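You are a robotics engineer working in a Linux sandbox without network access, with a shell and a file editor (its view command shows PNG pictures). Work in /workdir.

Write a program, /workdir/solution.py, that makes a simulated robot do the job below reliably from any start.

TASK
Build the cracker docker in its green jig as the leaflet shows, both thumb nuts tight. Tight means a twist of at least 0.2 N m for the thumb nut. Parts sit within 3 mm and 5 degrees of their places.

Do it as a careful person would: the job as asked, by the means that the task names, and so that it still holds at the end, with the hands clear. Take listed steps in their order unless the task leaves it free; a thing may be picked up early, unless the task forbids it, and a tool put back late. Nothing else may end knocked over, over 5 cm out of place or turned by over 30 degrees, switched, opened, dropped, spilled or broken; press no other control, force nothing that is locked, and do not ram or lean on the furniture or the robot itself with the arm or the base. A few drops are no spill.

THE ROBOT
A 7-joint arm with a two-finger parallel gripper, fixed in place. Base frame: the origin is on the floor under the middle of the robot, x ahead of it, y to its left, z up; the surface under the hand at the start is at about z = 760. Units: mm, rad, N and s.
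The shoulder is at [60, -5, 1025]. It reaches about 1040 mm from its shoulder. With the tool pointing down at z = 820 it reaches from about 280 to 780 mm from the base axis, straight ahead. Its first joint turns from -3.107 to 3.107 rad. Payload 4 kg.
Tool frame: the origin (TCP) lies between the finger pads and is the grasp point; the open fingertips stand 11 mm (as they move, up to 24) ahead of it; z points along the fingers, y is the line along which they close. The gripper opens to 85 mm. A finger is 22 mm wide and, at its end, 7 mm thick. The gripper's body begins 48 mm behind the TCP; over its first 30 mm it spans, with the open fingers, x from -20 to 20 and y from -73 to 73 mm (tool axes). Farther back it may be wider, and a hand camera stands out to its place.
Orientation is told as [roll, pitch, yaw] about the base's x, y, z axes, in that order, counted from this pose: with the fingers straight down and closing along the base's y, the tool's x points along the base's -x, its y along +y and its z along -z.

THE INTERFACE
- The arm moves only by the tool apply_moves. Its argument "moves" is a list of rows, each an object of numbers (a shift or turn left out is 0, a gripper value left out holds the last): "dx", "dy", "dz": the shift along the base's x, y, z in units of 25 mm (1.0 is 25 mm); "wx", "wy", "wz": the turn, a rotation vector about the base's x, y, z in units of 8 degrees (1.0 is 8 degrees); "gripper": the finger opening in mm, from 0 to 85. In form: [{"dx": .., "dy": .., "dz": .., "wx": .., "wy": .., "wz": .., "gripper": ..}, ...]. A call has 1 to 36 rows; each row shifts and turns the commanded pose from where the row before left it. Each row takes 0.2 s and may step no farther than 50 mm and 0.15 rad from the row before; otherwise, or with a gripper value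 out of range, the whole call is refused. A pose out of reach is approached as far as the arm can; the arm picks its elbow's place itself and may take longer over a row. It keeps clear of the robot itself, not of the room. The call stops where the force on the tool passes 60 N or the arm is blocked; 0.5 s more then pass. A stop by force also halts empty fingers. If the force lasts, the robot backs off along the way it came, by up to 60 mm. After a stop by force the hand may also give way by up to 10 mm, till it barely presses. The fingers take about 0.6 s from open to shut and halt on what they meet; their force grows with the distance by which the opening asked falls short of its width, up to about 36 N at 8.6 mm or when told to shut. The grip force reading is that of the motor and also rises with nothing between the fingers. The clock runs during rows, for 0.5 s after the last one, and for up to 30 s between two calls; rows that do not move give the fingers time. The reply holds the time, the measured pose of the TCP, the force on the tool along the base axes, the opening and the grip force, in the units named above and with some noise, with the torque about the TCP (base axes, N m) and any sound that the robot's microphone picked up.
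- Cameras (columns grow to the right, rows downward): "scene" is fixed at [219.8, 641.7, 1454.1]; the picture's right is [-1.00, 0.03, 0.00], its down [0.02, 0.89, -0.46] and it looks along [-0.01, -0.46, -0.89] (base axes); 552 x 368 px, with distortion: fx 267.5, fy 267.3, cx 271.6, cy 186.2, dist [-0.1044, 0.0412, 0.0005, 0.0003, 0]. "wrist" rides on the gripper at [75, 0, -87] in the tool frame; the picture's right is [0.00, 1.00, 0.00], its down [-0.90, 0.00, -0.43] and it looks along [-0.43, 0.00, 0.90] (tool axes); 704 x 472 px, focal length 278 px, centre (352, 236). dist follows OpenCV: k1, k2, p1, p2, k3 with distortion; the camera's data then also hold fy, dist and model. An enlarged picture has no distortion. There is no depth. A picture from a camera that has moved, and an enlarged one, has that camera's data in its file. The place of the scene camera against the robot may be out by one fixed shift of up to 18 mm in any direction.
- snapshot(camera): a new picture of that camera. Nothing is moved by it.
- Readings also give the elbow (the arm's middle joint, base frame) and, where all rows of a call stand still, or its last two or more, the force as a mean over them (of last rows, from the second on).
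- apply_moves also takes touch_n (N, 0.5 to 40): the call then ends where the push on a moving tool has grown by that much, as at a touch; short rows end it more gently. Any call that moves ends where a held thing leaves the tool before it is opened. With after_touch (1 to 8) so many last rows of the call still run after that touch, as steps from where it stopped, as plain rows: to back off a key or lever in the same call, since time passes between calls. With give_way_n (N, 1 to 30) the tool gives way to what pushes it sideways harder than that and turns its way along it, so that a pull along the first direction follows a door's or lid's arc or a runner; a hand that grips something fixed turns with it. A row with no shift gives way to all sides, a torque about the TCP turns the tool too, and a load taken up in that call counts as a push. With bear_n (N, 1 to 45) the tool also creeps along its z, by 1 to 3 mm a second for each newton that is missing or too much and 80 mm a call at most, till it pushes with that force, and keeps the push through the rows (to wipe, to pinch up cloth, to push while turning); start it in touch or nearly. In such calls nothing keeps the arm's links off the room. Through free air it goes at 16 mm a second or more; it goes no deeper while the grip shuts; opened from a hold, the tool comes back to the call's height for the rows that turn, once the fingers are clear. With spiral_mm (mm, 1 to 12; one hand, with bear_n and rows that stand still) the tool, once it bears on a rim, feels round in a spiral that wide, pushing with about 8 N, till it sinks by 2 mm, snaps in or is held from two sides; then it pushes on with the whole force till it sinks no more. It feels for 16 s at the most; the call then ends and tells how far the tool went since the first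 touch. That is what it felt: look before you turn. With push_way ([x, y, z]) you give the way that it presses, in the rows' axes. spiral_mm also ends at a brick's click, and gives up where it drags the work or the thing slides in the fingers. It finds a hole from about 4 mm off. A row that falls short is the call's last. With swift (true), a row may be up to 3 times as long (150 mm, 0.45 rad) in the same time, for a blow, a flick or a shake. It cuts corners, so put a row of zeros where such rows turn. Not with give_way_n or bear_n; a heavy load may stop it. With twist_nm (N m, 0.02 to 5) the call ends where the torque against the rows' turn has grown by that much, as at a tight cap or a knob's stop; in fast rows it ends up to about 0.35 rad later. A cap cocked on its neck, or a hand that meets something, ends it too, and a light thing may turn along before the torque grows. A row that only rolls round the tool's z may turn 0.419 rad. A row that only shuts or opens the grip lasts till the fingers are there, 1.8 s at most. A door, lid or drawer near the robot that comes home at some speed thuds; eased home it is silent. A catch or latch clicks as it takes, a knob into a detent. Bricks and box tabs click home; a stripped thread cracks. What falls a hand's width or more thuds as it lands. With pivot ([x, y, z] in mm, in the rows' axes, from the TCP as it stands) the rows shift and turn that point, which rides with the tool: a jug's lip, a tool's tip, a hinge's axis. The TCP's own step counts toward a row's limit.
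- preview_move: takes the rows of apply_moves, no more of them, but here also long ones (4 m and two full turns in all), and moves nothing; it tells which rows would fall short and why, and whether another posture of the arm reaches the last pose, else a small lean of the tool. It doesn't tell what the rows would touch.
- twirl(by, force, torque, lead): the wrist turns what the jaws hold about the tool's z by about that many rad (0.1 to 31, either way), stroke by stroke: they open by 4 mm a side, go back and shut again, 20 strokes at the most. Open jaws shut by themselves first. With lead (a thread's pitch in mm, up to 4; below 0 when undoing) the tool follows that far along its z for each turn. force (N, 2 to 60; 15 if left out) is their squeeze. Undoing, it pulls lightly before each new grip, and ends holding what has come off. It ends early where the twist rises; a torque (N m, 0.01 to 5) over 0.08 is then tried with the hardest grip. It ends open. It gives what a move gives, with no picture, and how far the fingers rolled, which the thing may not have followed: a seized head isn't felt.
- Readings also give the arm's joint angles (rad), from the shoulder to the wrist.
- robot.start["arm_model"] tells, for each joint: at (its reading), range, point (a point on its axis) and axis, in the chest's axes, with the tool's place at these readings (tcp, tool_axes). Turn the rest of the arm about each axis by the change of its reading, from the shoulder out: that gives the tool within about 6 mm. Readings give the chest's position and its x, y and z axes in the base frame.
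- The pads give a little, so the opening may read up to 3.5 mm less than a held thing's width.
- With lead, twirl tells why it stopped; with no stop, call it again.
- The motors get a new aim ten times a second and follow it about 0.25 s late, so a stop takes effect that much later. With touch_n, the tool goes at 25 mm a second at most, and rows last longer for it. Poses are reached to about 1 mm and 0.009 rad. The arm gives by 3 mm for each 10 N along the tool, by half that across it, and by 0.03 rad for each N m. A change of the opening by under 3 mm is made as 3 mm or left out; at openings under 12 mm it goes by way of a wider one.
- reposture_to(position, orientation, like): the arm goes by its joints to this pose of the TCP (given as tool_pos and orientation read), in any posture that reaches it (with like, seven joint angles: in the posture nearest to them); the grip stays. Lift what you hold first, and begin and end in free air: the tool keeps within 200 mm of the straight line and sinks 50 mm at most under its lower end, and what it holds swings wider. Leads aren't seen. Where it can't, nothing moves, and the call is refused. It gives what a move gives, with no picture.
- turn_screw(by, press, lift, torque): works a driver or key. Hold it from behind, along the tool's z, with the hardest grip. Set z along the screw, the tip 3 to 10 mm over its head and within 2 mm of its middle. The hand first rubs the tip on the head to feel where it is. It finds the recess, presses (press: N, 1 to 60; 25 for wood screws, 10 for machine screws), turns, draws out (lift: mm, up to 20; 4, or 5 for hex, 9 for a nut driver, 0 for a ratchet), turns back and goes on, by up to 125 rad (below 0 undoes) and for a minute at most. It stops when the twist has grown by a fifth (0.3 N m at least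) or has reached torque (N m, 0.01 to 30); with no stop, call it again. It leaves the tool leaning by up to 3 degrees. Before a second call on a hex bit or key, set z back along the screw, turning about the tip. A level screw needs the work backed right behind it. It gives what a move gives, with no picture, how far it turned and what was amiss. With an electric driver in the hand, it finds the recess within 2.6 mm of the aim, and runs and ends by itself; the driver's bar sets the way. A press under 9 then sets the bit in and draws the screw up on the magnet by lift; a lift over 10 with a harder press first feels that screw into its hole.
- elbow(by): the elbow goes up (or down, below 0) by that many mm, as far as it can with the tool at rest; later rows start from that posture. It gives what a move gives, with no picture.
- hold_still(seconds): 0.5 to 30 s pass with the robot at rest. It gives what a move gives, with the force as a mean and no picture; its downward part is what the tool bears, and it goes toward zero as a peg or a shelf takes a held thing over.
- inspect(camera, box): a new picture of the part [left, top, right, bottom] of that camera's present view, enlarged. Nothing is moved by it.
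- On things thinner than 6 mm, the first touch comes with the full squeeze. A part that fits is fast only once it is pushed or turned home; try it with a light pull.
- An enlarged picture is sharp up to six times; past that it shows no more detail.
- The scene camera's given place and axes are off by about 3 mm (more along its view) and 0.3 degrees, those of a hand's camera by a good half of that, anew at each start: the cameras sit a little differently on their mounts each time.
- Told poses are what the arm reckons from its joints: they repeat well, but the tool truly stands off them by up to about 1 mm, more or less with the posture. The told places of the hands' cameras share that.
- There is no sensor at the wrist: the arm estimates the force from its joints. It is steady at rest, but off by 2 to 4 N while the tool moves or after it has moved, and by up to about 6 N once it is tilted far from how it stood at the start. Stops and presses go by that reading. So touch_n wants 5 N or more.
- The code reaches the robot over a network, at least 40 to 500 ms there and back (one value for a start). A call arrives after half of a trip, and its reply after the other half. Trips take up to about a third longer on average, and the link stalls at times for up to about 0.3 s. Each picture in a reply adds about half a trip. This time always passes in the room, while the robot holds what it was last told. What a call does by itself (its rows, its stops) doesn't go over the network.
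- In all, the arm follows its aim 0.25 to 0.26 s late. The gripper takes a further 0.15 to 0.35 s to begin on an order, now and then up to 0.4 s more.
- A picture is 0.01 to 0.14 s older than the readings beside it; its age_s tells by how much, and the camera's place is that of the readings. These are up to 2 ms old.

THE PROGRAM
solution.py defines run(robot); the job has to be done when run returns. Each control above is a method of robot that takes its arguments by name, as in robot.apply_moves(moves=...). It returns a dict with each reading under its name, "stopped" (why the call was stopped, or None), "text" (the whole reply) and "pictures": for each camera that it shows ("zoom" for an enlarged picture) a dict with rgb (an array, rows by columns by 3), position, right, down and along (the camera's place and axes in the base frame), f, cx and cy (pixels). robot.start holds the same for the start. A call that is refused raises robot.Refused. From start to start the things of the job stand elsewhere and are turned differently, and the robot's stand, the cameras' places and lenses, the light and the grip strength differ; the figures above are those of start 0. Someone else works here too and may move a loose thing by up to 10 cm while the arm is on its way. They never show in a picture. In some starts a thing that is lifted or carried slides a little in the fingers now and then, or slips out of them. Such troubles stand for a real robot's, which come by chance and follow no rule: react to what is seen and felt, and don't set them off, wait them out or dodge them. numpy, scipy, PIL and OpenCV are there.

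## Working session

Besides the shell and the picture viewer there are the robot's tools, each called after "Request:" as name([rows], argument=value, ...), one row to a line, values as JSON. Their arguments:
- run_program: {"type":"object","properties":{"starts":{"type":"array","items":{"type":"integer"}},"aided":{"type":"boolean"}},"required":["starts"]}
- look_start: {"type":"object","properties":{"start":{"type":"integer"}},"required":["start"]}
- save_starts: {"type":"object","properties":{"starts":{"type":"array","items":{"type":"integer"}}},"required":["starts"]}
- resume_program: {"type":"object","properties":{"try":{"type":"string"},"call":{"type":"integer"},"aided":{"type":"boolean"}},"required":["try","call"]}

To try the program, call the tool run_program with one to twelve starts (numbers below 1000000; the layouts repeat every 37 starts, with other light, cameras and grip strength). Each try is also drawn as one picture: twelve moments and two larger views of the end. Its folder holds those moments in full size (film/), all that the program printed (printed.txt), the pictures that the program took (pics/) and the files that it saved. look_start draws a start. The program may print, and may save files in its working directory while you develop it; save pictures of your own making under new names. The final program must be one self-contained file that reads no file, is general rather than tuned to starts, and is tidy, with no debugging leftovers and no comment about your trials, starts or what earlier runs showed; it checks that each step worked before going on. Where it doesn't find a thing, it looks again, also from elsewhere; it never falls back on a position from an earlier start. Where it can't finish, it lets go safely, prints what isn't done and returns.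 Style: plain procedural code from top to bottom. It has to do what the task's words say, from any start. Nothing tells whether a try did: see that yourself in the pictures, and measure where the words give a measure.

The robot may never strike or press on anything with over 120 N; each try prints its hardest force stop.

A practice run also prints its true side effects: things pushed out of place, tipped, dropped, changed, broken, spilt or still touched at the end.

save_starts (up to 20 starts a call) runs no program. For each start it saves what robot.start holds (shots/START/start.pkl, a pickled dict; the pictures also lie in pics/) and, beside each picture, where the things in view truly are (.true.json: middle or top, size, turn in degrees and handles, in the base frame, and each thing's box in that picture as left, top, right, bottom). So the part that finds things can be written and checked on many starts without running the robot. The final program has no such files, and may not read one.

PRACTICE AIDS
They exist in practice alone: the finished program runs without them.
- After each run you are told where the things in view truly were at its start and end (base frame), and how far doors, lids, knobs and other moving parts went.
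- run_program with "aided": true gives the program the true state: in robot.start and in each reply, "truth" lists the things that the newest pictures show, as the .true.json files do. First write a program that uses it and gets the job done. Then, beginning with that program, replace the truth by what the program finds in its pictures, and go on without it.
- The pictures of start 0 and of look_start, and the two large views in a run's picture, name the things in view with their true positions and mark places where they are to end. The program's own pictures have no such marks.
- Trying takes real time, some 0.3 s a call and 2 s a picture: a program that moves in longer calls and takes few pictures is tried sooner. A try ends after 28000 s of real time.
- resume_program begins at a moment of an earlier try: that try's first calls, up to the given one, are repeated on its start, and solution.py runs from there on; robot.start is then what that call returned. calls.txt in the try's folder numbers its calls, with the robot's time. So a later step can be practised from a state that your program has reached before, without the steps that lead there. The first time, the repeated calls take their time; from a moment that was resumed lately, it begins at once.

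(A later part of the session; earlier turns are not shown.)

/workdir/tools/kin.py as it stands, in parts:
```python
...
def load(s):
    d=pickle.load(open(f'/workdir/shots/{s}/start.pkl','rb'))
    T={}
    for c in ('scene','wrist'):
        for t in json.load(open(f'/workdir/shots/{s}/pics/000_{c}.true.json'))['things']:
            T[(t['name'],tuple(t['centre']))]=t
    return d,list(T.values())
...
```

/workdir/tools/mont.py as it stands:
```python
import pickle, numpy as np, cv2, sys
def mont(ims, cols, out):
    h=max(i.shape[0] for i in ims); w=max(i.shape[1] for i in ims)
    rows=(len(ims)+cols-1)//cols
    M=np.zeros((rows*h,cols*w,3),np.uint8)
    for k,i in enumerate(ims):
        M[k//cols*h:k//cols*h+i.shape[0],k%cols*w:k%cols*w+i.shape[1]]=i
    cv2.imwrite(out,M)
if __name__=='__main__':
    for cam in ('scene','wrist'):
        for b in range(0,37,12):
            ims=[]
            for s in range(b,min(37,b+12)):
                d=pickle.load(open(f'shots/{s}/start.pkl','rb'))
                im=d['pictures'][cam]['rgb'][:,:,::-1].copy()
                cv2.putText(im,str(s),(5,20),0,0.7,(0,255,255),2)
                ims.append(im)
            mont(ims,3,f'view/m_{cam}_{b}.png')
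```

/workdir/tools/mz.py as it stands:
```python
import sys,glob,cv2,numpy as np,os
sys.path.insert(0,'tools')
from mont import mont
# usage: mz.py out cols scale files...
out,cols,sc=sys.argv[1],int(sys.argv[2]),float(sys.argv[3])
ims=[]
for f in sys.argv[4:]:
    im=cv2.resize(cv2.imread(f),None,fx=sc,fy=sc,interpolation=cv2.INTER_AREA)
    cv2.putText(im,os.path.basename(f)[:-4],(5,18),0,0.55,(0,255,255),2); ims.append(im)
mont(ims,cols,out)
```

View /workdir/view/a.png

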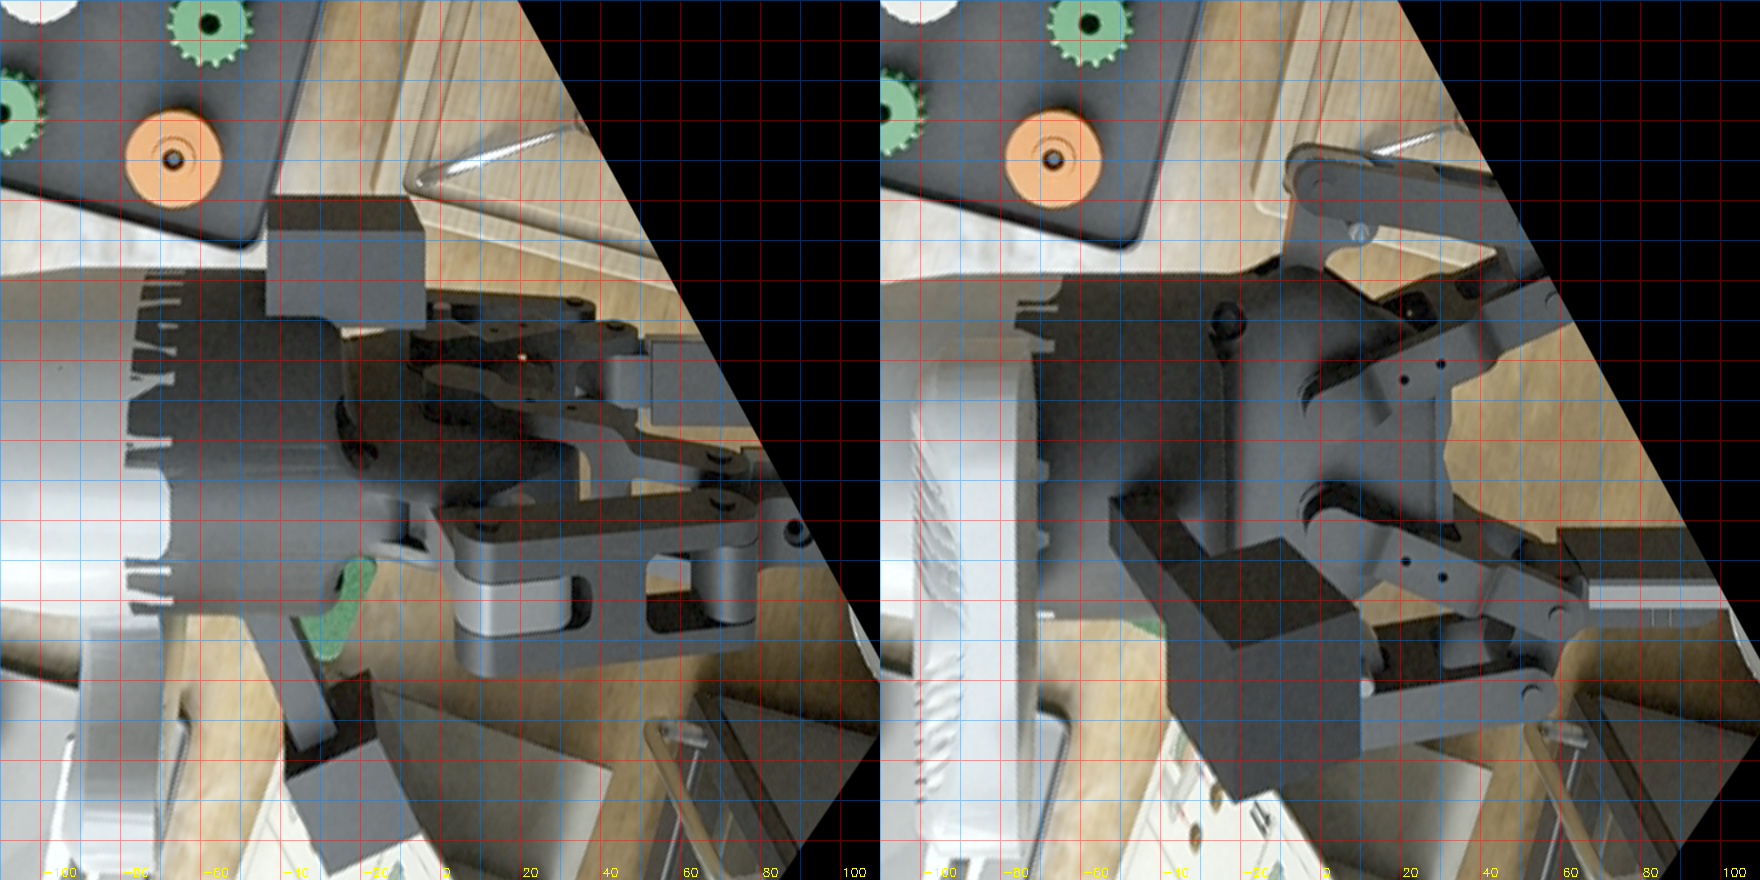

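```bash
cd /workdir; cat > tools/base.py <<'E'
import numpy as np, cv2
from scipy.spatial.transform import Rotation as Rot
R0=np.diag([-1.,1.,-1.])
D=np.radians
S={}
def hand(h,t=0.):
    return Rot.from_euler('ZY',[h,-t]).as_matrix()@np.diag([1.,-1,-1])
def note(r):
    S['mp']=np.array(r['tool_pos'],float); S['mR']=Rot.from_euler('xyz',r['orientation']).as_matrix()@R0; S['r']=r
    return r
def sync():
    S['p']=S['mp'].copy(); S['R']=S['mR'].copy()
    y=S['R'][:,1]; h=np.arctan2(y[0],-y[1]); S['h']+=(h-S['h']+np.pi)%(2*np.pi)-np.pi
    S['t']=np.arctan2(S['R'][2,0],-S['R'][2,2])
def init(robot):
    note(robot.start); S['g']=85.; S['h']=np.pi; S['t']=0.; sync()
def go(robot,p=None,h=None,t=None,g=None,step=40.,still=1,tag='',**kw):
    p=S['p'].copy() if p is None else np.array(p,float); h=S['h'] if h is None else h; t=S['t'] if t is None else t
    if g is not None: S['g']=g
    n=max(1,int(np.ceil(np.linalg.norm(p-S['p'])/step)),int(np.ceil((np.hypot(h-S['h'],t-S['t'])+0.01)/.13)))
    rows=[];Rp=S['R']
    for k in range(1,n+1):
        Rk=hand(S['h']+(h-S['h'])*k/n,S['t']+(t-S['t'])*k/n)
        w=Rot.from_matrix(Rk@Rp.T).as_rotvec(); Rp=Rk
        rows.append(dict(zip(('dx','dy','dz','wx','wy','wz'),[float(v) for v in np.r_[(p-S['p'])/n/25,np.degrees(w)/8]]),gripper=S['g']))
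    rows+=[{'gripper':S['g']}]*still
    while rows:
        r=note(robot.apply_moves(moves=rows[:36],**kw)); rows=rows[36:]
        if r['stopped']: break
    S['h']=h;S['t']=t;S['p']=p;S['R']=Rp
    snd=[l for l in r['text'].split('\n') if 'sound' in l or 'heard' in l]
    if tag or r['stopped'] or snd or np.linalg.norm(S['mp']-p)>2:
        print(r['t'],tag,np.round(p,1),round(np.degrees(h)),round(np.degrees(t)),'err',np.round(S['mp']-p,1),'F',r['contact_force'],'op',r['opening'],r['grasp_force'],r['stopped'] or '',snd or '')
    if r['stopped'] or np.linalg.norm(S['mp']-p)>5: sync()
    return r
def proj(pic,P):
    d=np.asarray(P,float)-pic['position']
    z=d@pic['along']
    return np.stack([pic['cx']+pic['f']*(d@pic['right'])/z,pic['cy']+pic['f']*(d@pic['down'])/z],-1)
def cam_now():
    R=S['mR']; 
    return dict(position=S['mp']+R@[75,0,-87],right=R@[0,1,0],down=R@[-.9041,0,-.4273],along=R@[-.4273,0,.9041],f=278.2,cx=352,cy=236)
def zoom(robot,P,half):
    c=cam_now(); u,v=proj(c,P); d=(np.array(P)-c['position'])@c['along']
    h=min(236,max(39.5,half*278.2/d)); w=h*704/472
    u=np.clip(u,w,704-w); v=np.clip(v,h,472-h)
    r=robot.inspect(camera='wrist',box=[float(u-w),float(v-h),float(u+w),float(v+h)]); S['truth']=r.get('truth')
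    return r['pictures']['zoom']
def tr(name,near):
    T=S['truth']['things'] if isinstance(S['truth'],dict) else S['truth']
    T=[t for t in T if t['name']==name]
    if not T: print('   none',name); return
    t=min(T,key=lambda t:np.linalg.norm(np.array(t['centre'])-near)); print('   truth',name,t['centre'],t['yaw'],t['tilt'])
E
cat tools/base.py > solution.py; cat >> solution.py <<'E'
def run(robot):
    init(robot)
    u=np.array([1,-1,0])/2**.5; Z=np.array([0,0,1.]); J=np.array([467,382,0.])
    def at(G,g,h,t): return np.array(G,float)-g*hand(h,t)[:,2]
    def pick(name,G,g,h,t,w,half,lift):
        p=at(G,g,h,t)
        go(robot,[*S['p'][:2],max(S['p'][2],960)],still=0)
        go(robot,[*p[:2],960],h,t,g=w,still=0)
        go(robot,p+45*Z)
        go(robot,p,step=10,touch_n=8,tag='down')
        zoom(robot,G,half)
        go(robot,g=0,still=2,tag='shut')
        zoom(robot,G,half)
        go(robot,p+20*Z,step=10,tag='lift')
        go(robot,p+lift*Z,still=0)
    def put(name,G,g,h,t,z0,w,half):
        p=at(G,g,h,t); q=at([*G[:2],z0],g,h,t)
        go(robot,[*S['p'][:2],max(S['p'][2],q[2]+15)],still=0)
        go(robot,q+15*Z,h,t)
        go(robot,q,step=6,tag='over')
        zoom(robot,[*G[:2],z0],half); tr(name,[*G[:2],z0])
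        go(robot,p,step=5,touch_n=8,tag='in')
        zoom(robot,G,half); tr(name,G)
        go(robot,g=w,still=2,tag='open')
        go(robot,q+20*Z,step=20,touch_n=10,tag='up')
        zoom(robot,[*G[:2],z0],half); tr(name,G)
    go(robot,[519,157,1000],D(45),D(12))
    pick('docker frame',np.array([653,269,885])+2.75*u,3,D(45),D(12),85,60,40)
    put('docker frame',J-.25*u+890*Z,3,D(45),D(12),910,85,60)
    A=J-30*u
    for k,(name,G,w,zf) in enumerate([('guide wheel',[334,517,778],70,808),('pin drum',[260,444,776],64,808),('fluted wheel',[202,502,778],68,812)]):
        pick(name,G,11,D(45),D(30),w,40,40)
        put(name,A+zf*Z,11,D(-10),D(30),940,w-4,40)
E
```

```text
(no output)
```

Request:
run_program(starts=[0], aided=true)

```text
start 0: the program ran to its end; ended at 114 s after 73 calls; force stops 0; side effects: none; picture: runs/010_start0/film.png
truly, at the start (base frame, mm): docker jig middle [467.0, 382.0, 770.0], turned -45.0 degrees; docker frame middle [653.0, 269.0, 839.0], turned -45.0 degrees; guide wheel middle [87.0, 618.0, 778.0], turned -45.0 degrees; pin drum middle [144.0, 560.0, 774.0], turned -45.0 degrees; fluted wheel middle [202.0, 502.0, 778.0], turned -45.0 degrees; pin drum middle [260.0, 444.0, 774.0], turned -45.0 degrees; fluted wheel middle [218.0, 634.0, 778.0], turned -45.0 degrees; pin drum middle [160.0, 692.0, 774.0], turned -45.0 degrees; fluted wheel middle [578.0, 224.0, 778.0], turned -45.0 degrees; pin drum middle [276.0, 575.0, 774.0], turned -45.0 degrees; guide wheel middle [334.0, 517.0, 778.0], turned -45.0 degrees; spacer sleeve middle [514.0, 175.0, 789.0], turned -45.0 degrees; spacer sleeve middle [560.0, 129.0, 789.0], turned -45.0 degrees; docker handle middle [682.0, 120.0, 779.0], turned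 -45.0 degrees; cheek plate middle [766.0, 156.0, 776.0], turned -45.0 degrees; thumb nut middle [613.0, 76.0, 771.0], turned -45.0 degrees
truly, at the end (base frame, mm): docker jig middle [467.0, 382.0, 770.0], turned -45.0 degrees; docker frame middle [465.0, 384.0, 849.0], turned -45.0 degrees; guide wheel middle [87.0, 618.0, 778.0], turned -45.0 degrees; pin drum middle [145.0, 560.0, 774.0], turned -45.0 degrees; fluted wheel middle [446.0, 403.0, 815.0], turned -99.0 degrees; pin drum middle [446.0, 403.0, 800.0], turned -102.0 degrees; fluted wheel middle [218.0, 634.0, 778.0], turned -45.0 degrees; pin drum middle [160.0, 692.0, 774.0], turned -45.0 degrees; fluted wheel middle [578.0, 224.0, 778.0], turned -45.0 degrees; pin drum middle [276.0, 575.0, 774.0], turned -45.0 degrees; guide wheel middle [446.0, 403.0, 785.0], turned -102.0 degrees; spacer sleeve middle [514.0, 175.0, 789.0], turned -45.0 degrees; spacer sleeve middle [560.0, 129.0, 789.0], turned -45.0 degrees; docker handle middle [682.0, 120.0, 779.0], turned -45.0 degrees; cheek plate middle [766.0, 156.0, 776.0], turned -45.0 degrees; thumb nut middle [613.0, 76.0, 771.0], turned -45.0 degrees
1 down [330.1 513.1 787.5] 45 30 err [-0.   0.2 -0.2] F [1.4, 1.8, -0.7] op 69.9 0.0  
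34.3 shut [330.1 513.1 787.5] 45 30 err [-0.2 -0.  -0.4] F [1.4, 1.8, -0.6] op 56.1 36.0  
35.6 lift [330.1 513.1 807.5] 45 30 err [0.3 0.1 0.1] F [1.9, 1.2, -3.0] op 56.1 35.9  
41.6 over [440.4 404.2 949.5] -10 30 err [ 0.  -0.1 -0.4] F [2.4, 0.3, -0.3] op 56.1 35.9  
   truth guide wheel [446.0, 404.0, 940.0] -100.0 2
43.8 in [440.4 404.2 817.5] -10 30 err [  0.7   0.5 107.7] F [1.6, 1.5, 2.0] op 56.1 35.8 stopped in row 7: the force on the tool changed by as much as was asked; the commanded pose now lies on the row's line, as far along as the tool got 
   truth guide wheel [446.0, 405.0, 916.0] -100.0 2
45.1 open [441.1 404.7 925.2] -10 30 err [0.  0.2 0. ] F [1.6, 2.7, 1.5] op 66.4 0.1  
47.8 up [440.4 404.2 969.5] -10 30 err [-0.4 -0.2  0.4] F [1.3, 0.6, -1.2] op 66.4 0.1  
   truth guide wheel [446.0, 403.0, 785.0] -101.0 0
55.1 down [256.1 440.1 785.5] 45 30 err [ 0.3 -0.1  0.1] F [1.0, 0.0, -1.0] op 63.6 0.0  
56.8 shut [256.1 440.1 785.5] 45 30 err [-0.  -0.1  2.5] F [1.3, 1.5, 5.1] op 48.7 35.8  
58.1 lift [256.1 440.1 805.5] 45 30 err [-0.  -0.6 -0. ] F [0.7, 1.9, -1.6] op 48.7 35.3  
65.6 over [440.4 404.2 949.5] -10 30 err [-0.6 -0.3 -0. ] F [1.6, 0.6, 0.6] op 48.7 35.3  
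   truth pin drum [446.0, 404.0, 936.0] -100.0 0
71.9 in [440.4 404.2 817.5] -10 30 err [-0.6 -0.7 -1. ] F [0.5, 1.9, 0.5] op 48.7 35.4  
   truth pin drum [446.0, 404.0, 803.0] -100.0 0
73.7 open [440.4 404.2 817.5] -10 30 err [-0.6 -0.6 -0.7] F [0.5, 1.9, 0.6] op 60.1 0.0  
80.5 up [440.4 404.2 969.5] -10 30 err [-0.9 -0.7 -0.3] F [1.0, 0.3, -1.3] op 60.1 0.0  
   truth pin drum [446.0, 403.0, 800.0] -102.0 0
88.0 down [198.1 498.1 787.5] 45 30 err [-0.3 -0.8 -0.4] F [0.5, 3.0, -0.5] op 68.0 0.1  
89.7 shut [198.1 498.1 787.5] 45 30 err [-0.2 -0.9 -0.3] F [0.7, 3.2, -0.5] op 54.0 35.4  
91.1 lift [198.1 498.1 807.5] 45 30 err [-0.7 -1.  -0.3] F [0.7, 1.0, -1.7] op 54.0 35.2  
98.5 over [440.4 404.2 949.5] -10 30 err [-1.2 -0.3 -1.2] F [2.0, 0.1, 0.9] op 54.0 35.9  
   truth fluted wheel [446.0, 404.0, 939.0] -100.0 1
104.7 in [440.4 404.2 821.5] -10 30 err [-0.7 -0.8  2.5] F [0.5, 1.4, 6.2] op 54.0 35.6  
   truth fluted wheel [447.0, 403.0, 815.0] -100.0 1
106.7 open [440.4 404.2 821.5] -10 30 err [-0.7 -0.8  2.6] F [1.7, 2.5, 0.8] op 64.5 0.0  
113.4 up [440.4 404.2 969.5] -10 30 err [-1.2 -0.5 -0.3] F [1.3, -0.6, -1.8] op 64.5 0.1  
   truth fluted wheel [446.0, 403.0, 815.0] -99.0 0
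```

```bash
cd /workdir; cat runs/010_start0/printed.txt;  F=($(ls runs/010_start0/pics/*zoom.png)); python3 tools/mz.py view/a.png 5 0.55 ${F[@]}
```

```text
7.7  [654.5 266.6 960. ] 45 12 err [-0.  -1.6  1.9] F [0.3, 1.8, -1.6] op 85.3 0.0  
12.0 down [654.5 266.6 887.9] 45 12 err [ 0.9 -0.4  1. ] F [0.9, 1.7, 0.0] op 85.3 0.1  
13.8 shut [654.5 266.6 887.9] 45 12 err [ 0.5 -0.1  1.5] F [2.0, 1.7, -0.1] op 71.6 36.0  
15.1 lift [654.5 266.6 907.9] 45 12 err [ 0.2 -0.3  1.2] F [-0.9, 1.3, -2.6] op 71.6 35.6  
20.0 over [466.4 381.7 912.9] 45 12 err [ 0.7 -0.1  1. ] F [0.1, 2.4, -3.3] op 71.6 36.0  
   truth docker frame [465.0, 384.0, 864.0] -45.0 0
21.9 in [466.4 381.7 892.9] 45 12 err [ 0.3 -0.   6.6] F [0.4, 3.1, -1.3] op 71.6 35.3 stopped in row 5: the force on the tool changed by as much as was asked; the commanded pose now lies on the row's line, as far along as the tool got 
   truth docker frame [465.0, 384.0, 850.0] -45.0 0
23.2 open [466.7 381.7 899.5] 45 12 err [0.1 0.1 0.2] F [0.7, 2.1, 0.8] op 84.8 0.0  
25.3 up [466.4 381.7 932.9] 45 12 err [ 0.4 -0.3  0.3] F [-0.1, 1.3, -2.2] op 84.8 0.1  
   truth docker frame [465.0, 384.0, 849.0] -45.0 0
32.1 down [330.1 513.1 787.5] 45 30 err [-0.   0.2 -0.2] F [1.4, 1.8, -0.7] op 69.9 0.0  
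34.3 shut [330.1 513.1 787.5] 45 30 err [-0.2 -0.  -0.4] F [1.4, 1.8, -0.6] op 56.1 36.0  
35.6 lift [330.1 513.1 807.5] 45 30 err [0.3 0.1 0.1] F [1.9, 1.2, -3.0] op 56.1 35.9  
41.6 over [440.4 404.2 949.5] -10 30 err [ 0.  -0.1 -0.4] F [2.4, 0.3, -0.3] op 56.1 35.9  
   truth guide wheel [446.0, 404.0, 940.0] -100.0 2
43.8 in [440.4 404.2 817.5] -10 30 err [  0.7   0.5 107.7] F [1.6, 1.5, 2.0] op 56.1 35.8 stopped in row 7: the force on the tool changed by as much as was asked; the commanded pose now lies on the row's line, as far along as the tool got 
   truth guide wheel [446.0, 405.0, 916.0] -100.0 2
45.1 open [441.1 404.7 925.2] -10 30 err [0.  0.2 0. ] F [1.6, 2.7, 1.5] op 66.4 0.1  
47.8 up [440.4 404.2 969.5] -10 30 err [-0.4 -0.2  0.4] F [1.3, 0.6, -1.2] op 66.4 0.1  
   truth guide wheel [446.0, 403.0, 785.0] -101.0 0
55.1 down [256.1 440.1 785.5] 45 30 err [ 0.3 -0.1  0.1] F [1.0, 0.0, -1.0] op 63.6 0.0  
56.8 shut [256.1 440.1 785.5] 45 30 err [-0.  -0.1  2.5] F [1.3, 1.5, 5.1] op 48.7 35.8  
58.1 lift [256.1 440.1 805.5] 45 30 err [-0.  -0.6 -0. ] F [0.7, 1.9, -1.6] op 48.7 35.3  
65.6 over [440.4 404.2 949.5] -10 30 err [-0.6 -0.3 -0. ] F [1.6, 0.6, 0.6] op 48.7 35.3  
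   truth pin drum [446.0, 404.0, 936.0] -100.0 0
71.9 in [440.4 404.2 817.5] -10 30 err [-0.6 -0.7 -1. ] F [0.5, 1.9, 0.5] op 48.7 35.4  
   truth pin drum [446.0, 404.0, 803.0] -100.0 0
73.7 open [440.4 404.2 817.5] -10 30 err [-0.6 -0.6 -0.7] F [0.5, 1.9, 0.6] op 60.1 0.0  
80.5 up [440.4 404.2 969.5] -10 30 err [-0.9 -0.7 -0.3] F [1.0, 0.3, -1.3] op 60.1 0.0  
   truth pin drum [446.0, 403.0, 800.0] -102.0 0
88.0 down [198.1 498.1 787.5] 45 30 err [-0.3 -0.8 -0.4] F [0.5, 3.0, -0.5] op 68.0 0.1  
89.7 shut [198.1 498.1 787.5] 45 30 err [-0.2 -0.9 -0.3] F [0.7, 3.2, -0.5] op 54.0 35.4  
91.1 lift [198.1 498.1 807.5] 45 30 err [-0.7 -1.  -0.3] F [0.7, 1.0, -1.7] op 54.0 35.2  
98.5 over [440.4 404.2 949.5] -10 30 err [-1.2 -0.3 -1.2] F [2.0, 0.1, 0.9] op 54.0 35.9  
   truth fluted wheel [446.0, 404.0, 939.0] -100.0 1
104.7 in [440.4 404.2 821.5] -10 30 err [-0.7 -0.8  2.5] F [0.5, 1.4, 6.2] op 54.0 35.6  
   truth fluted wheel [447.0, 403.0, 815.0] -100.0 1
106.7 open [440.4 404.2 821.5] -10 30 err [-0.7 -0.8  2.6] F [1.7, 2.5, 0.8] op 64.5 0.0  
113.4 up [440.4 404.2 969.5] -10 30 err [-1.2 -0.5 -0.3] F [1.3, -0.6, -1.8] op 64.5 0.1  
   truth fluted wheel [446.0, 403.0, 815.0] -99.0 0
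```

View /workdir/view/a.png

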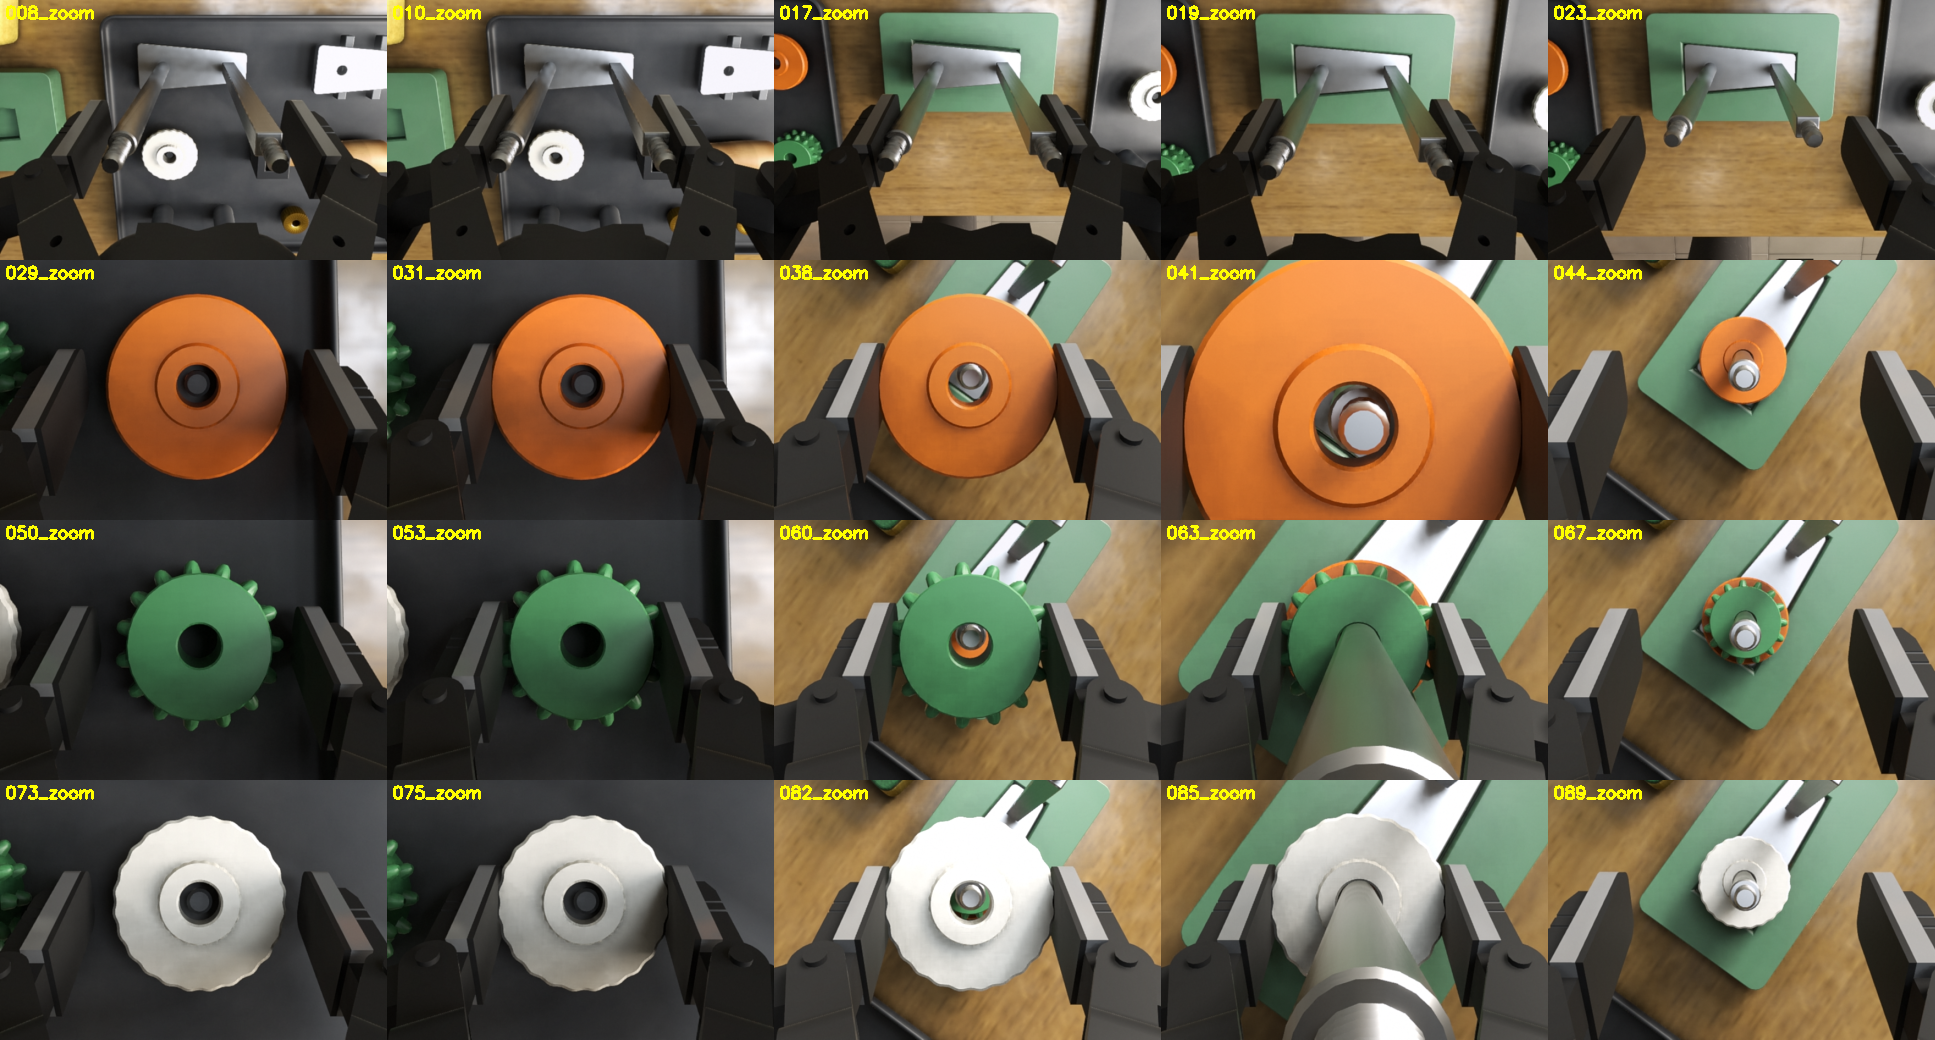

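```bash
cd /workdir; cat > /tmp/m.py <<'E'
import sys; sys.path.insert(0,'/workdir/tools')
from kin import *
D=np.radians
def hand(h,t): return Rot.from_euler('ZY',[h,-t]).as_matrix()@np.diag([1.,-1,-1])
def wd(G,h,t,g=12): return np.linalg.norm(np.array(G)-(g+309.5)*hand(h,t)[:,2]-[60,0,1024.7])
def U(a): return np.array([np.cos(a),np.sin(a),0])
def rng(l): return '%d..%d'%(min(l),max(l)) if l else 'NONE'
for s in range(37):
    d,T=load(s); g=lambda n:[t for t in T if t['name']==n]
    J=g('docker jig')[0]; jy=D(J['yaw']); Jc=np.array([*J['centre'][:2],0.]); Z=np.array([0,0,1.])
    P=g('cheek plate')[0]; py=D(P['yaw'])
    a=[t for t in range(0,50) if wd(np.array(P['centre'])+8*Z,py,D(t))<725]
    b=[t for t in range(0,50) if 270<wd(Jc+940*Z,jy,D(t))<725]
    F=g('docker frame')[0]; fy=D(F['yaw'])
    c=[t for t in range(0,40) if wd(np.array([*F['centre'][:2],915]),fy+np.pi/2,D(t),3)<720]
    e=[t for t in range(0,40) if 270<wd(Jc+925*Z,jy+np.pi/2,D(t),3)<720]
    A=Jc-30*U(jy); B=Jc+30*U(jy)
    w=[al for al in range(-60,61,5) if wd(A+945*Z,jy+D(al),D(30))<715 and wd(A+800*Z,jy+D(al),D(30))>280]
    sl=[al for al in range(-45,46,5) if wd(B+975*Z,jy+np.pi+D(al),D(30))<715 and wd(B+820*Z,jy+np.pi+D(al),D(30))>280]
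    az=np.degrees(np.arctan2(Jc[1],Jc[0]-60))
    print(s,'rel',int((J['yaw']-az+180)%360-180),'plate',rng(a),rng(b),'frame',rng(c),rng(e),'wheel',rng(w),len(w),'sleeve',rng(sl),len(sl))
E
python3 /tmp/m.py
```

```text
0 rel -88 plate 1..49 0..49 frame 0..39 0..39 wheel -45..60 22 sleeve -45..35 17
1 rel -93 plate 0..49 0..49 frame 0..39 0..39 wheel -60..60 25 sleeve -45..45 19
2 rel -172 plate 18..49 0..25 frame 2..39 0..39 wheel 55..60 2 sleeve -45..45 19
3 rel 32 plate 0..49 0..49 frame 0..39 0..39 wheel 0..60 13 sleeve -45..45 19
4 rel -137 plate 0..49 0..49 frame 0..39 0..39 wheel -60..60 25 sleeve -45..45 19
5 rel -98 plate 0..49 0..49 frame 0..39 0..39 wheel -10..60 15 sleeve -45..30 16
6 rel -93 plate 0..49 0..49 frame 0..39 0..39 wheel -40..60 21 sleeve -45..40 18
7 rel -117 plate 0..49 0..49 frame 0..39 0..39 wheel -60..60 25 sleeve -45..45 19
8 rel -93 plate 0..49 0..49 frame 0..39 0..39 wheel -40..60 21 sleeve -45..40 18
9 rel -88 plate 17..49 0..49 frame 2..39 0..39 wheel -20..60 17 sleeve -45..10 12
10 rel -27 plate 0..49 0..49 frame 0..39 0..39 wheel -60..60 25 sleeve -45..-10 8
11 rel -83 plate 10..49 0..49 frame 0..39 0..39 wheel -50..60 23 sleeve -45..25 15
12 rel 14 plate 0..49 0..46 frame 0..39 0..39 wheel -60..60 18 sleeve -45..45 19
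13 rel 95 plate 9..49 0..49 frame 0..39 0..27 wheel -60..35 20 sleeve -45..45 19
14 rel -2 plate 27..49 0..49 frame 6..39 0..39 wheel -60..60 25 sleeve NONE 0
15 rel -88 plate 0..49 0..49 frame 0..39 0..39 wheel -60..60 25 sleeve -45..45 19
16 rel -176 plate 0..49 0..38 frame 0..39 0..39 wheel -60..60 16 sleeve -45..45 19
17 rel 15 plate 4..49 0..49 frame 0..39 0..39 wheel -60..60 25 sleeve -45..45 8
18 rel -95 plate 0..49 0..49 frame 0..39 0..39 wheel -60..60 25 sleeve -45..45 19
19 rel -88 plate 1..49 0..49 frame 0..39 0..39 wheel -45..60 22 sleeve -45..35 17
20 rel 152 plate 0..49 0..49 frame 0..39 0..39 wheel -60..60 25 sleeve -45..45 19
21 rel -104 plate 0..49 0..49 frame 0..39 0..39 wheel -50..60 23 sleeve -45..45 19
22 rel -99 plate 0..49 0..49 frame 0..39 0..39 wheel -60..60 25 sleeve -45..45 19
23 rel 126 plate 0..49 0..49 frame 0..39 0..39 wheel -60..60 25 sleeve -45..45 19
24 rel -88 plate 0..49 0..49 frame 0..39 0..39 wheel -60..60 25 sleeve -45..45 19
25 rel 109 plate 29..49 0..49 frame 7..39 0..25 wheel -60..10 15 sleeve -45..45 19
26 rel 113 plate 18..49 0..45 frame 2..39 0..21 wheel -60..-5 12 sleeve -45..45 19
27 rel 99 plate 0..49 0..49 frame 0..39 0..39 wheel -60..60 25 sleeve -45..45 19
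28 rel -88 plate 18..49 0..49 frame 2..39 0..39 wheel -20..60 17 sleeve -45..10 12
29 rel -25 plate 0..49 0..45 frame 0..39 0..39 wheel -60..-10 11 sleeve -45..45 19
30 rel 22 plate 27..49 0..49 frame 6..39 0..39 wheel -60..60 25 sleeve 45..45 1
31 rel -108 plate 0..49 0..49 frame 0..39 0..39 wheel -30..60 19 sleeve -45..45 19
32 rel 167 plate 0..49 0..22 frame 0..39 0..39 wheel -60..-55 2 sleeve -45..45 19
33 rel -100 plate 0..49 0..49 frame 0..39 0..39 wheel -60..60 25 sleeve -45..45 19
34 rel -37 plate 0..49 0..49 frame 0..39 0..39 wheel -60..60 25 sleeve -45..10 12
35 rel -23 plate 9..49 0..49 frame 0..39 0..39 wheel -60..60 25 sleeve -45..-45 1
36 rel -23 plate 0..49 0..49 frame 0..39 0..39 wheel -60..60 25 sleeve -45..45 19
```

```bash
cd /workdir; tail -3 runs/010_start0/calls.txt; cat tools/base.py > solution.py; cat >> solution.py <<'E'
def run(robot):
    init(robot); S['h']=D(-10); sync(); S['g']=64.
    S['p']=np.array([440.4,404.2,969.5]); S['h']=D(-10); S['t']=D(30); S['R']=hand(S['h'],S['t'])
    u=np.array([1,-1,0])/2**.5; v=np.array([1,1,0])/2**.5; Z=np.array([0,0,1.]); J=np.array([467,382,0.])
    def at(G,g,h,t): return np.array(G,float)-g*hand(h,t)[:,2]
    def pick(name,G,g,h,t,w,half,lift,pics=True,zt=975):
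        p=at(G,g,h,t)
        go(robot,[*S['p'][:2],max(S['p'][2],975)],still=0)
        go(robot,[*(p[:2]*.75+S['p'][:2]*.25),975],h,t,g=w,still=0)
        go(robot,[*p[:2],900],still=0)
        go(robot,p+45*Z)
        go(robot,p,step=10,touch_n=8,tag=name+' down'*pics)
        if pics: zoom(robot,G,half)
        go(robot,g=0,still=2,tag='shut')
        if pics: zoom(robot,G,half)
        go(robot,p+20*Z,step=10)
        go(robot,p+lift*Z,still=0)
        go(robot,[*(p[:2]*.9+J[:2]*.1),900],still=0)
    def put(name,G,g,h,t,z0,w,half,pics=True,spiral_above=0):
        p=at(G,g,h,t); q=at([*G[:2],z0],g,h,t)
        go(robot,[*S['p'][:2],max(S['p'][2],q[2]+15)],still=0)
        go(robot,q+15*Z,h,t)
        go(robot,q,step=6)
        if pics: zoom(robot,[*G[:2],z0],half); tr(name,[*G[:2],z0])
        r=go(robot,p,step=5,touch_n=8,tag='in')
        if r['stopped'] and S['mp'][2]>p[2]+4:
            zoom(robot,[*G[:2],S['mp'][2]-g],half)
            r=note(robot.apply_moves(moves=[{'dx':0}]*3,bear_n=8,spiral_mm=4,push_way=[0,0,-1])); print(r['t'],'SPIRAL',r['tool_pos'],r['contact_force'],r['stopped'],[l for l in r['text'].split('\n') if l.split(':')[0] not in r]); sync()
            go(robot,[*S['p'][:2],p[2]],step=5,touch_n=8,tag='in2')
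        if pics: zoom(robot,G,half); tr(name,G)
        if w:
            go(robot,g=w,still=2)
            go(robot,[*S['p'][:2],q[2]+10],step=20)
            zoom(robot,[*G[:2],z0-20],half); tr(name,G)
    A=J-30*u; B=J+30*u
    for k,(name,G,w,zf) in enumerate([('pin drum',[144,560,777],64,833),('fluted wheel',[218,634,778],68,845),('pin drum',[276,575,777],64,863),('fluted wheel',[578,224,778],68,875),('pin drum',[160,692,777],64,893),('guide wheel',[87,618,778],70,905)]):
        pick(name,G,13,D(45),D(30),w,40,40,False)
        put(name,A+zf*Z+(1.8*v if k==1 else 0),13,D(-10),D(30),945,w-4,40,False)
    pick('spacer sleeve',[514,175,806],12,D(-45),0,40,30,60)
    put('spacer sleeve',B+872*Z+1.8*v,12,D(-45),0,972,34,30)
    pick('docker handle',np.array([682,120,787])-52*u,16,D(-45),0,46,30,60)
    put('docker handle',B+863*Z+1.8*u,16,D(-45),0,953,42,30)
    pick('spacer sleeve',[560,129,806],12,D(-45),0,40,30,60,False)
    put('spacer sleeve',B+902*Z,12,D(-45),0,972,34,30,False)
    # plate: finger corner at u=-5, z=769.5
    t=D(20); Rt=hand(D(-45),t); G=np.array([766,156,769.5])-5*u+11*Rt[:,0]
    pick('cheek plate',G,23,D(-45),t,56,60,40)
    put('cheek plate',G-[766,156,0]+J-3*u+137*Z,23,D(-45),t,G[2]+137+20,52,60)
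    for P,Q in (([613,76,774],A),([663,26,774],B)):
        pick('thumb nut',P,17,D(-45),0,42,25,60)
        put('thumb nut',Q+932*Z,17,D(-45),0,942,0,25)
        for k in range(2):
            r=note(robot.twirl(by=31,force=20,torque=0.35,lead=1.25)); print(r['t'],'TWIRL',r['tool_pos'],r['orientation'],r['opening'],r['contact_force'],r['moment'],r['stopped'],[l for l in r['text'].split('\n') if l.split(':')[0] not in r],[k for k in r]); sync(); S['g']=r['opening']
            zoom(robot,Q+925*Z,25); tr('thumb nut',Q+925*Z)
        go(robot,S['p']+40*Z,g=42); zoom(robot,Q+925*Z,25)
E
```

```text
71 106.7 s apply_moves
72 113.4 s apply_moves
73 113.5 s inspect
```

Request:
resume_program(try="runs/010_start0", call=72, aided=true)

```text
start 0: the program ran to its end; ended at 737 s after 239 calls; force stops 0; side effects: none; picture: runs/011_start0/film.png
truly, at the start (base frame, mm): docker jig middle [467.0, 382.0, 770.0], turned -45.0 degrees; docker frame middle [653.0, 269.0, 839.0], turned -45.0 degrees; guide wheel middle [87.0, 618.0, 778.0], turned -45.0 degrees; pin drum middle [144.0, 560.0, 774.0], turned -45.0 degrees; fluted wheel middle [202.0, 502.0, 778.0], turned -45.0 degrees; pin drum middle [260.0, 444.0, 774.0], turned -45.0 degrees; fluted wheel middle [218.0, 634.0, 778.0], turned -45.0 degrees; pin drum middle [160.0, 692.0, 774.0], turned -45.0 degrees; fluted wheel middle [578.0, 224.0, 778.0], turned -45.0 degrees; pin drum middle [276.0, 575.0, 774.0], turned -45.0 degrees; guide wheel middle [334.0, 517.0, 778.0], turned -45.0 degrees; spacer sleeve middle [514.0, 175.0, 789.0], turned -45.0 degrees; spacer sleeve middle [560.0, 129.0, 789.0], turned -45.0 degrees; docker handle middle [682.0, 120.0, 779.0], turned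 -45.0 degrees; cheek plate middle [766.0, 156.0, 776.0], turned -45.0 degrees; thumb nut middle [613.0, 76.0, 771.0], turned -45.0 degrees
truly, at the end (base frame, mm): docker jig middle [467.0, 382.0, 770.0], turned -45.0 degrees; docker frame middle [465.0, 384.0, 849.0], turned -46.0 degrees; guide wheel middle [446.0, 403.0, 904.0], turned -100.0 degrees; pin drum middle [446.0, 404.0, 829.0], turned -100.0 degrees; fluted wheel middle [446.0, 403.0, 814.0], turned -100.0 degrees; pin drum middle [446.0, 403.0, 800.0], turned -102.0 degrees; fluted wheel middle [446.0, 404.0, 844.0], turned -100.0 degrees; pin drum middle [446.0, 403.0, 889.0], turned -100.0 degrees; fluted wheel middle [446.0, 403.0, 874.0], turned -100.0 degrees; pin drum middle [446.0, 403.0, 859.0], turned -100.0 degrees; guide wheel middle [446.0, 403.0, 785.0], turned -102.0 degrees; spacer sleeve middle [488.0, 360.0, 805.0], turned -46.0 degrees; spacer sleeve middle [488.0, 360.0, 886.0], turned -52.0 degrees; docker handle middle [525.0, 323.0, 843.0], turned -46.0 degrees; cheek plate middle [465.0, 384.0, 914.0], turned -45.0 degrees; thumb nut middle [446.0, 403.0, 926.0], turned 45.0 degrees
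[463.0, 385.0, 914.0] -45.0 0
   truth cheek plate [463.0, 385.0, 914.0] -45.0 0
446.9 thumb nut down [613.  76. 791.] -45 0 err [-0.5  0.3  0. ] F [-0.6, 3.1, -0.9] op 42.4 0.0  
448.9 shut [613.  76. 791.] -45 0 err [-0.4  0.3  0.2] F [-0.9, 3.1, 1.5] op 25.6 36.2  
   truth thumb nut [446.0, 405.0, 939.0] -45.0 2
458.6 in [445.8 403.2 949. ] -45 0 err [-0.9  0.3  2.9] F [-1.8, 1.4, 3.3] op 25.6 36.0  
   truth thumb nut [445.0, 404.0, 932.0] -45.0 0
519.9 TWIRL [444.8, 403.7, 951.1] [-0.003, 0.012, 0.607] 38.9 [0.4, 3.1, 2.3] [-0.56, 0.2, -0.05] None [] ['stopped', 'text', 't', 'tool_pos', 'orientation', 'contact_force', 'mean force', 'moment', 'opening', 'grasp_force', 'joint angles', 'elbow', 'chest position', 'chest axes', 'fingers rolled', 'strokes', 'truth', 'pictures']
   truth thumb nut [445.0, 404.0, 929.0] -145.0 0
592.2 TWIRL [445.1, 402.8, 949.3] [0.018, 0.011, 0.782] 38.9 [0.4, 2.9, -0.7] [-0.62, -0.03, 0.23] None [] ['stopped', 'text', 't', 'tool_pos', 'orientation', 'contact_force', 'mean force', 'moment', 'opening', 'grasp_force', 'joint angles', 'elbow', 'chest position', 'chest axes', 'fingers rolled', 'strokes', 'truth', 'pictures']
   truth thumb nut [446.0, 404.0, 926.0] 45.0 0
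603.1 thumb nut down [663.  26. 791.] -45 0 err [ 0.1  0.5 -0.6] F [0.8, 1.8, 1.0] op 42.0 0.0  
604.9 shut [663.  26. 791.] -45 0 err [ 0.1  0.5 -0.4] F [0.8, 1.9, 1.2] op 25.6 35.9  
   truth thumb nut [446.0, 404.0, 926.0] 45.0 0
614.3 in [488.2 360.8 949. ] -45 0 err [-0.  -0.9  1.4] F [0.9, 2.0, -1.6] op 25.6 35.9 stopped in row 3: the force on the tool changed by as much as was asked; the commanded pose now lies on the row's line, as far along as the tool got 
   truth thumb nut [446.0, 403.0, 926.0] 46.0 0
675.4 TWIRL [486.6, 359.4, 948.4] [0.011, 0.009, 0.602] 38.9 [0.2, 1.9, -0.4] [-0.27, 0.08, 0.14] None [] ['stopped', 'text', 't', 'tool_pos', 'orientation', 'contact_force', 'mean force', 'moment', 'opening', 'grasp_force', 'joint angles', 'elbow', 'chest position', 'chest axes', 'fingers rolled', 'strokes', 'truth', 'pictures']
   truth thumb nut [446.0, 403.0, 926.0] 45.0 0
735.0 TWIRL [487.0, 360.1, 947.1] [-0.003, 0.002, 0.6] 38.9 [-0.8, 1.5, -0.9] [-0.16, -0.18, 0.21] None [] ['stopped', 'text', 't', 'tool_pos', 'orientation', 'contact_force', 'mean force', 'moment', 'opening', 'grasp_force', 'joint angles', 'elbow', 'chest position', 'chest axes', 'fingers rolled', 'strokes', 'truth', 'pictures']
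   truth thumb nut [446.0, 403.0, 926.0] 45.0 0
```

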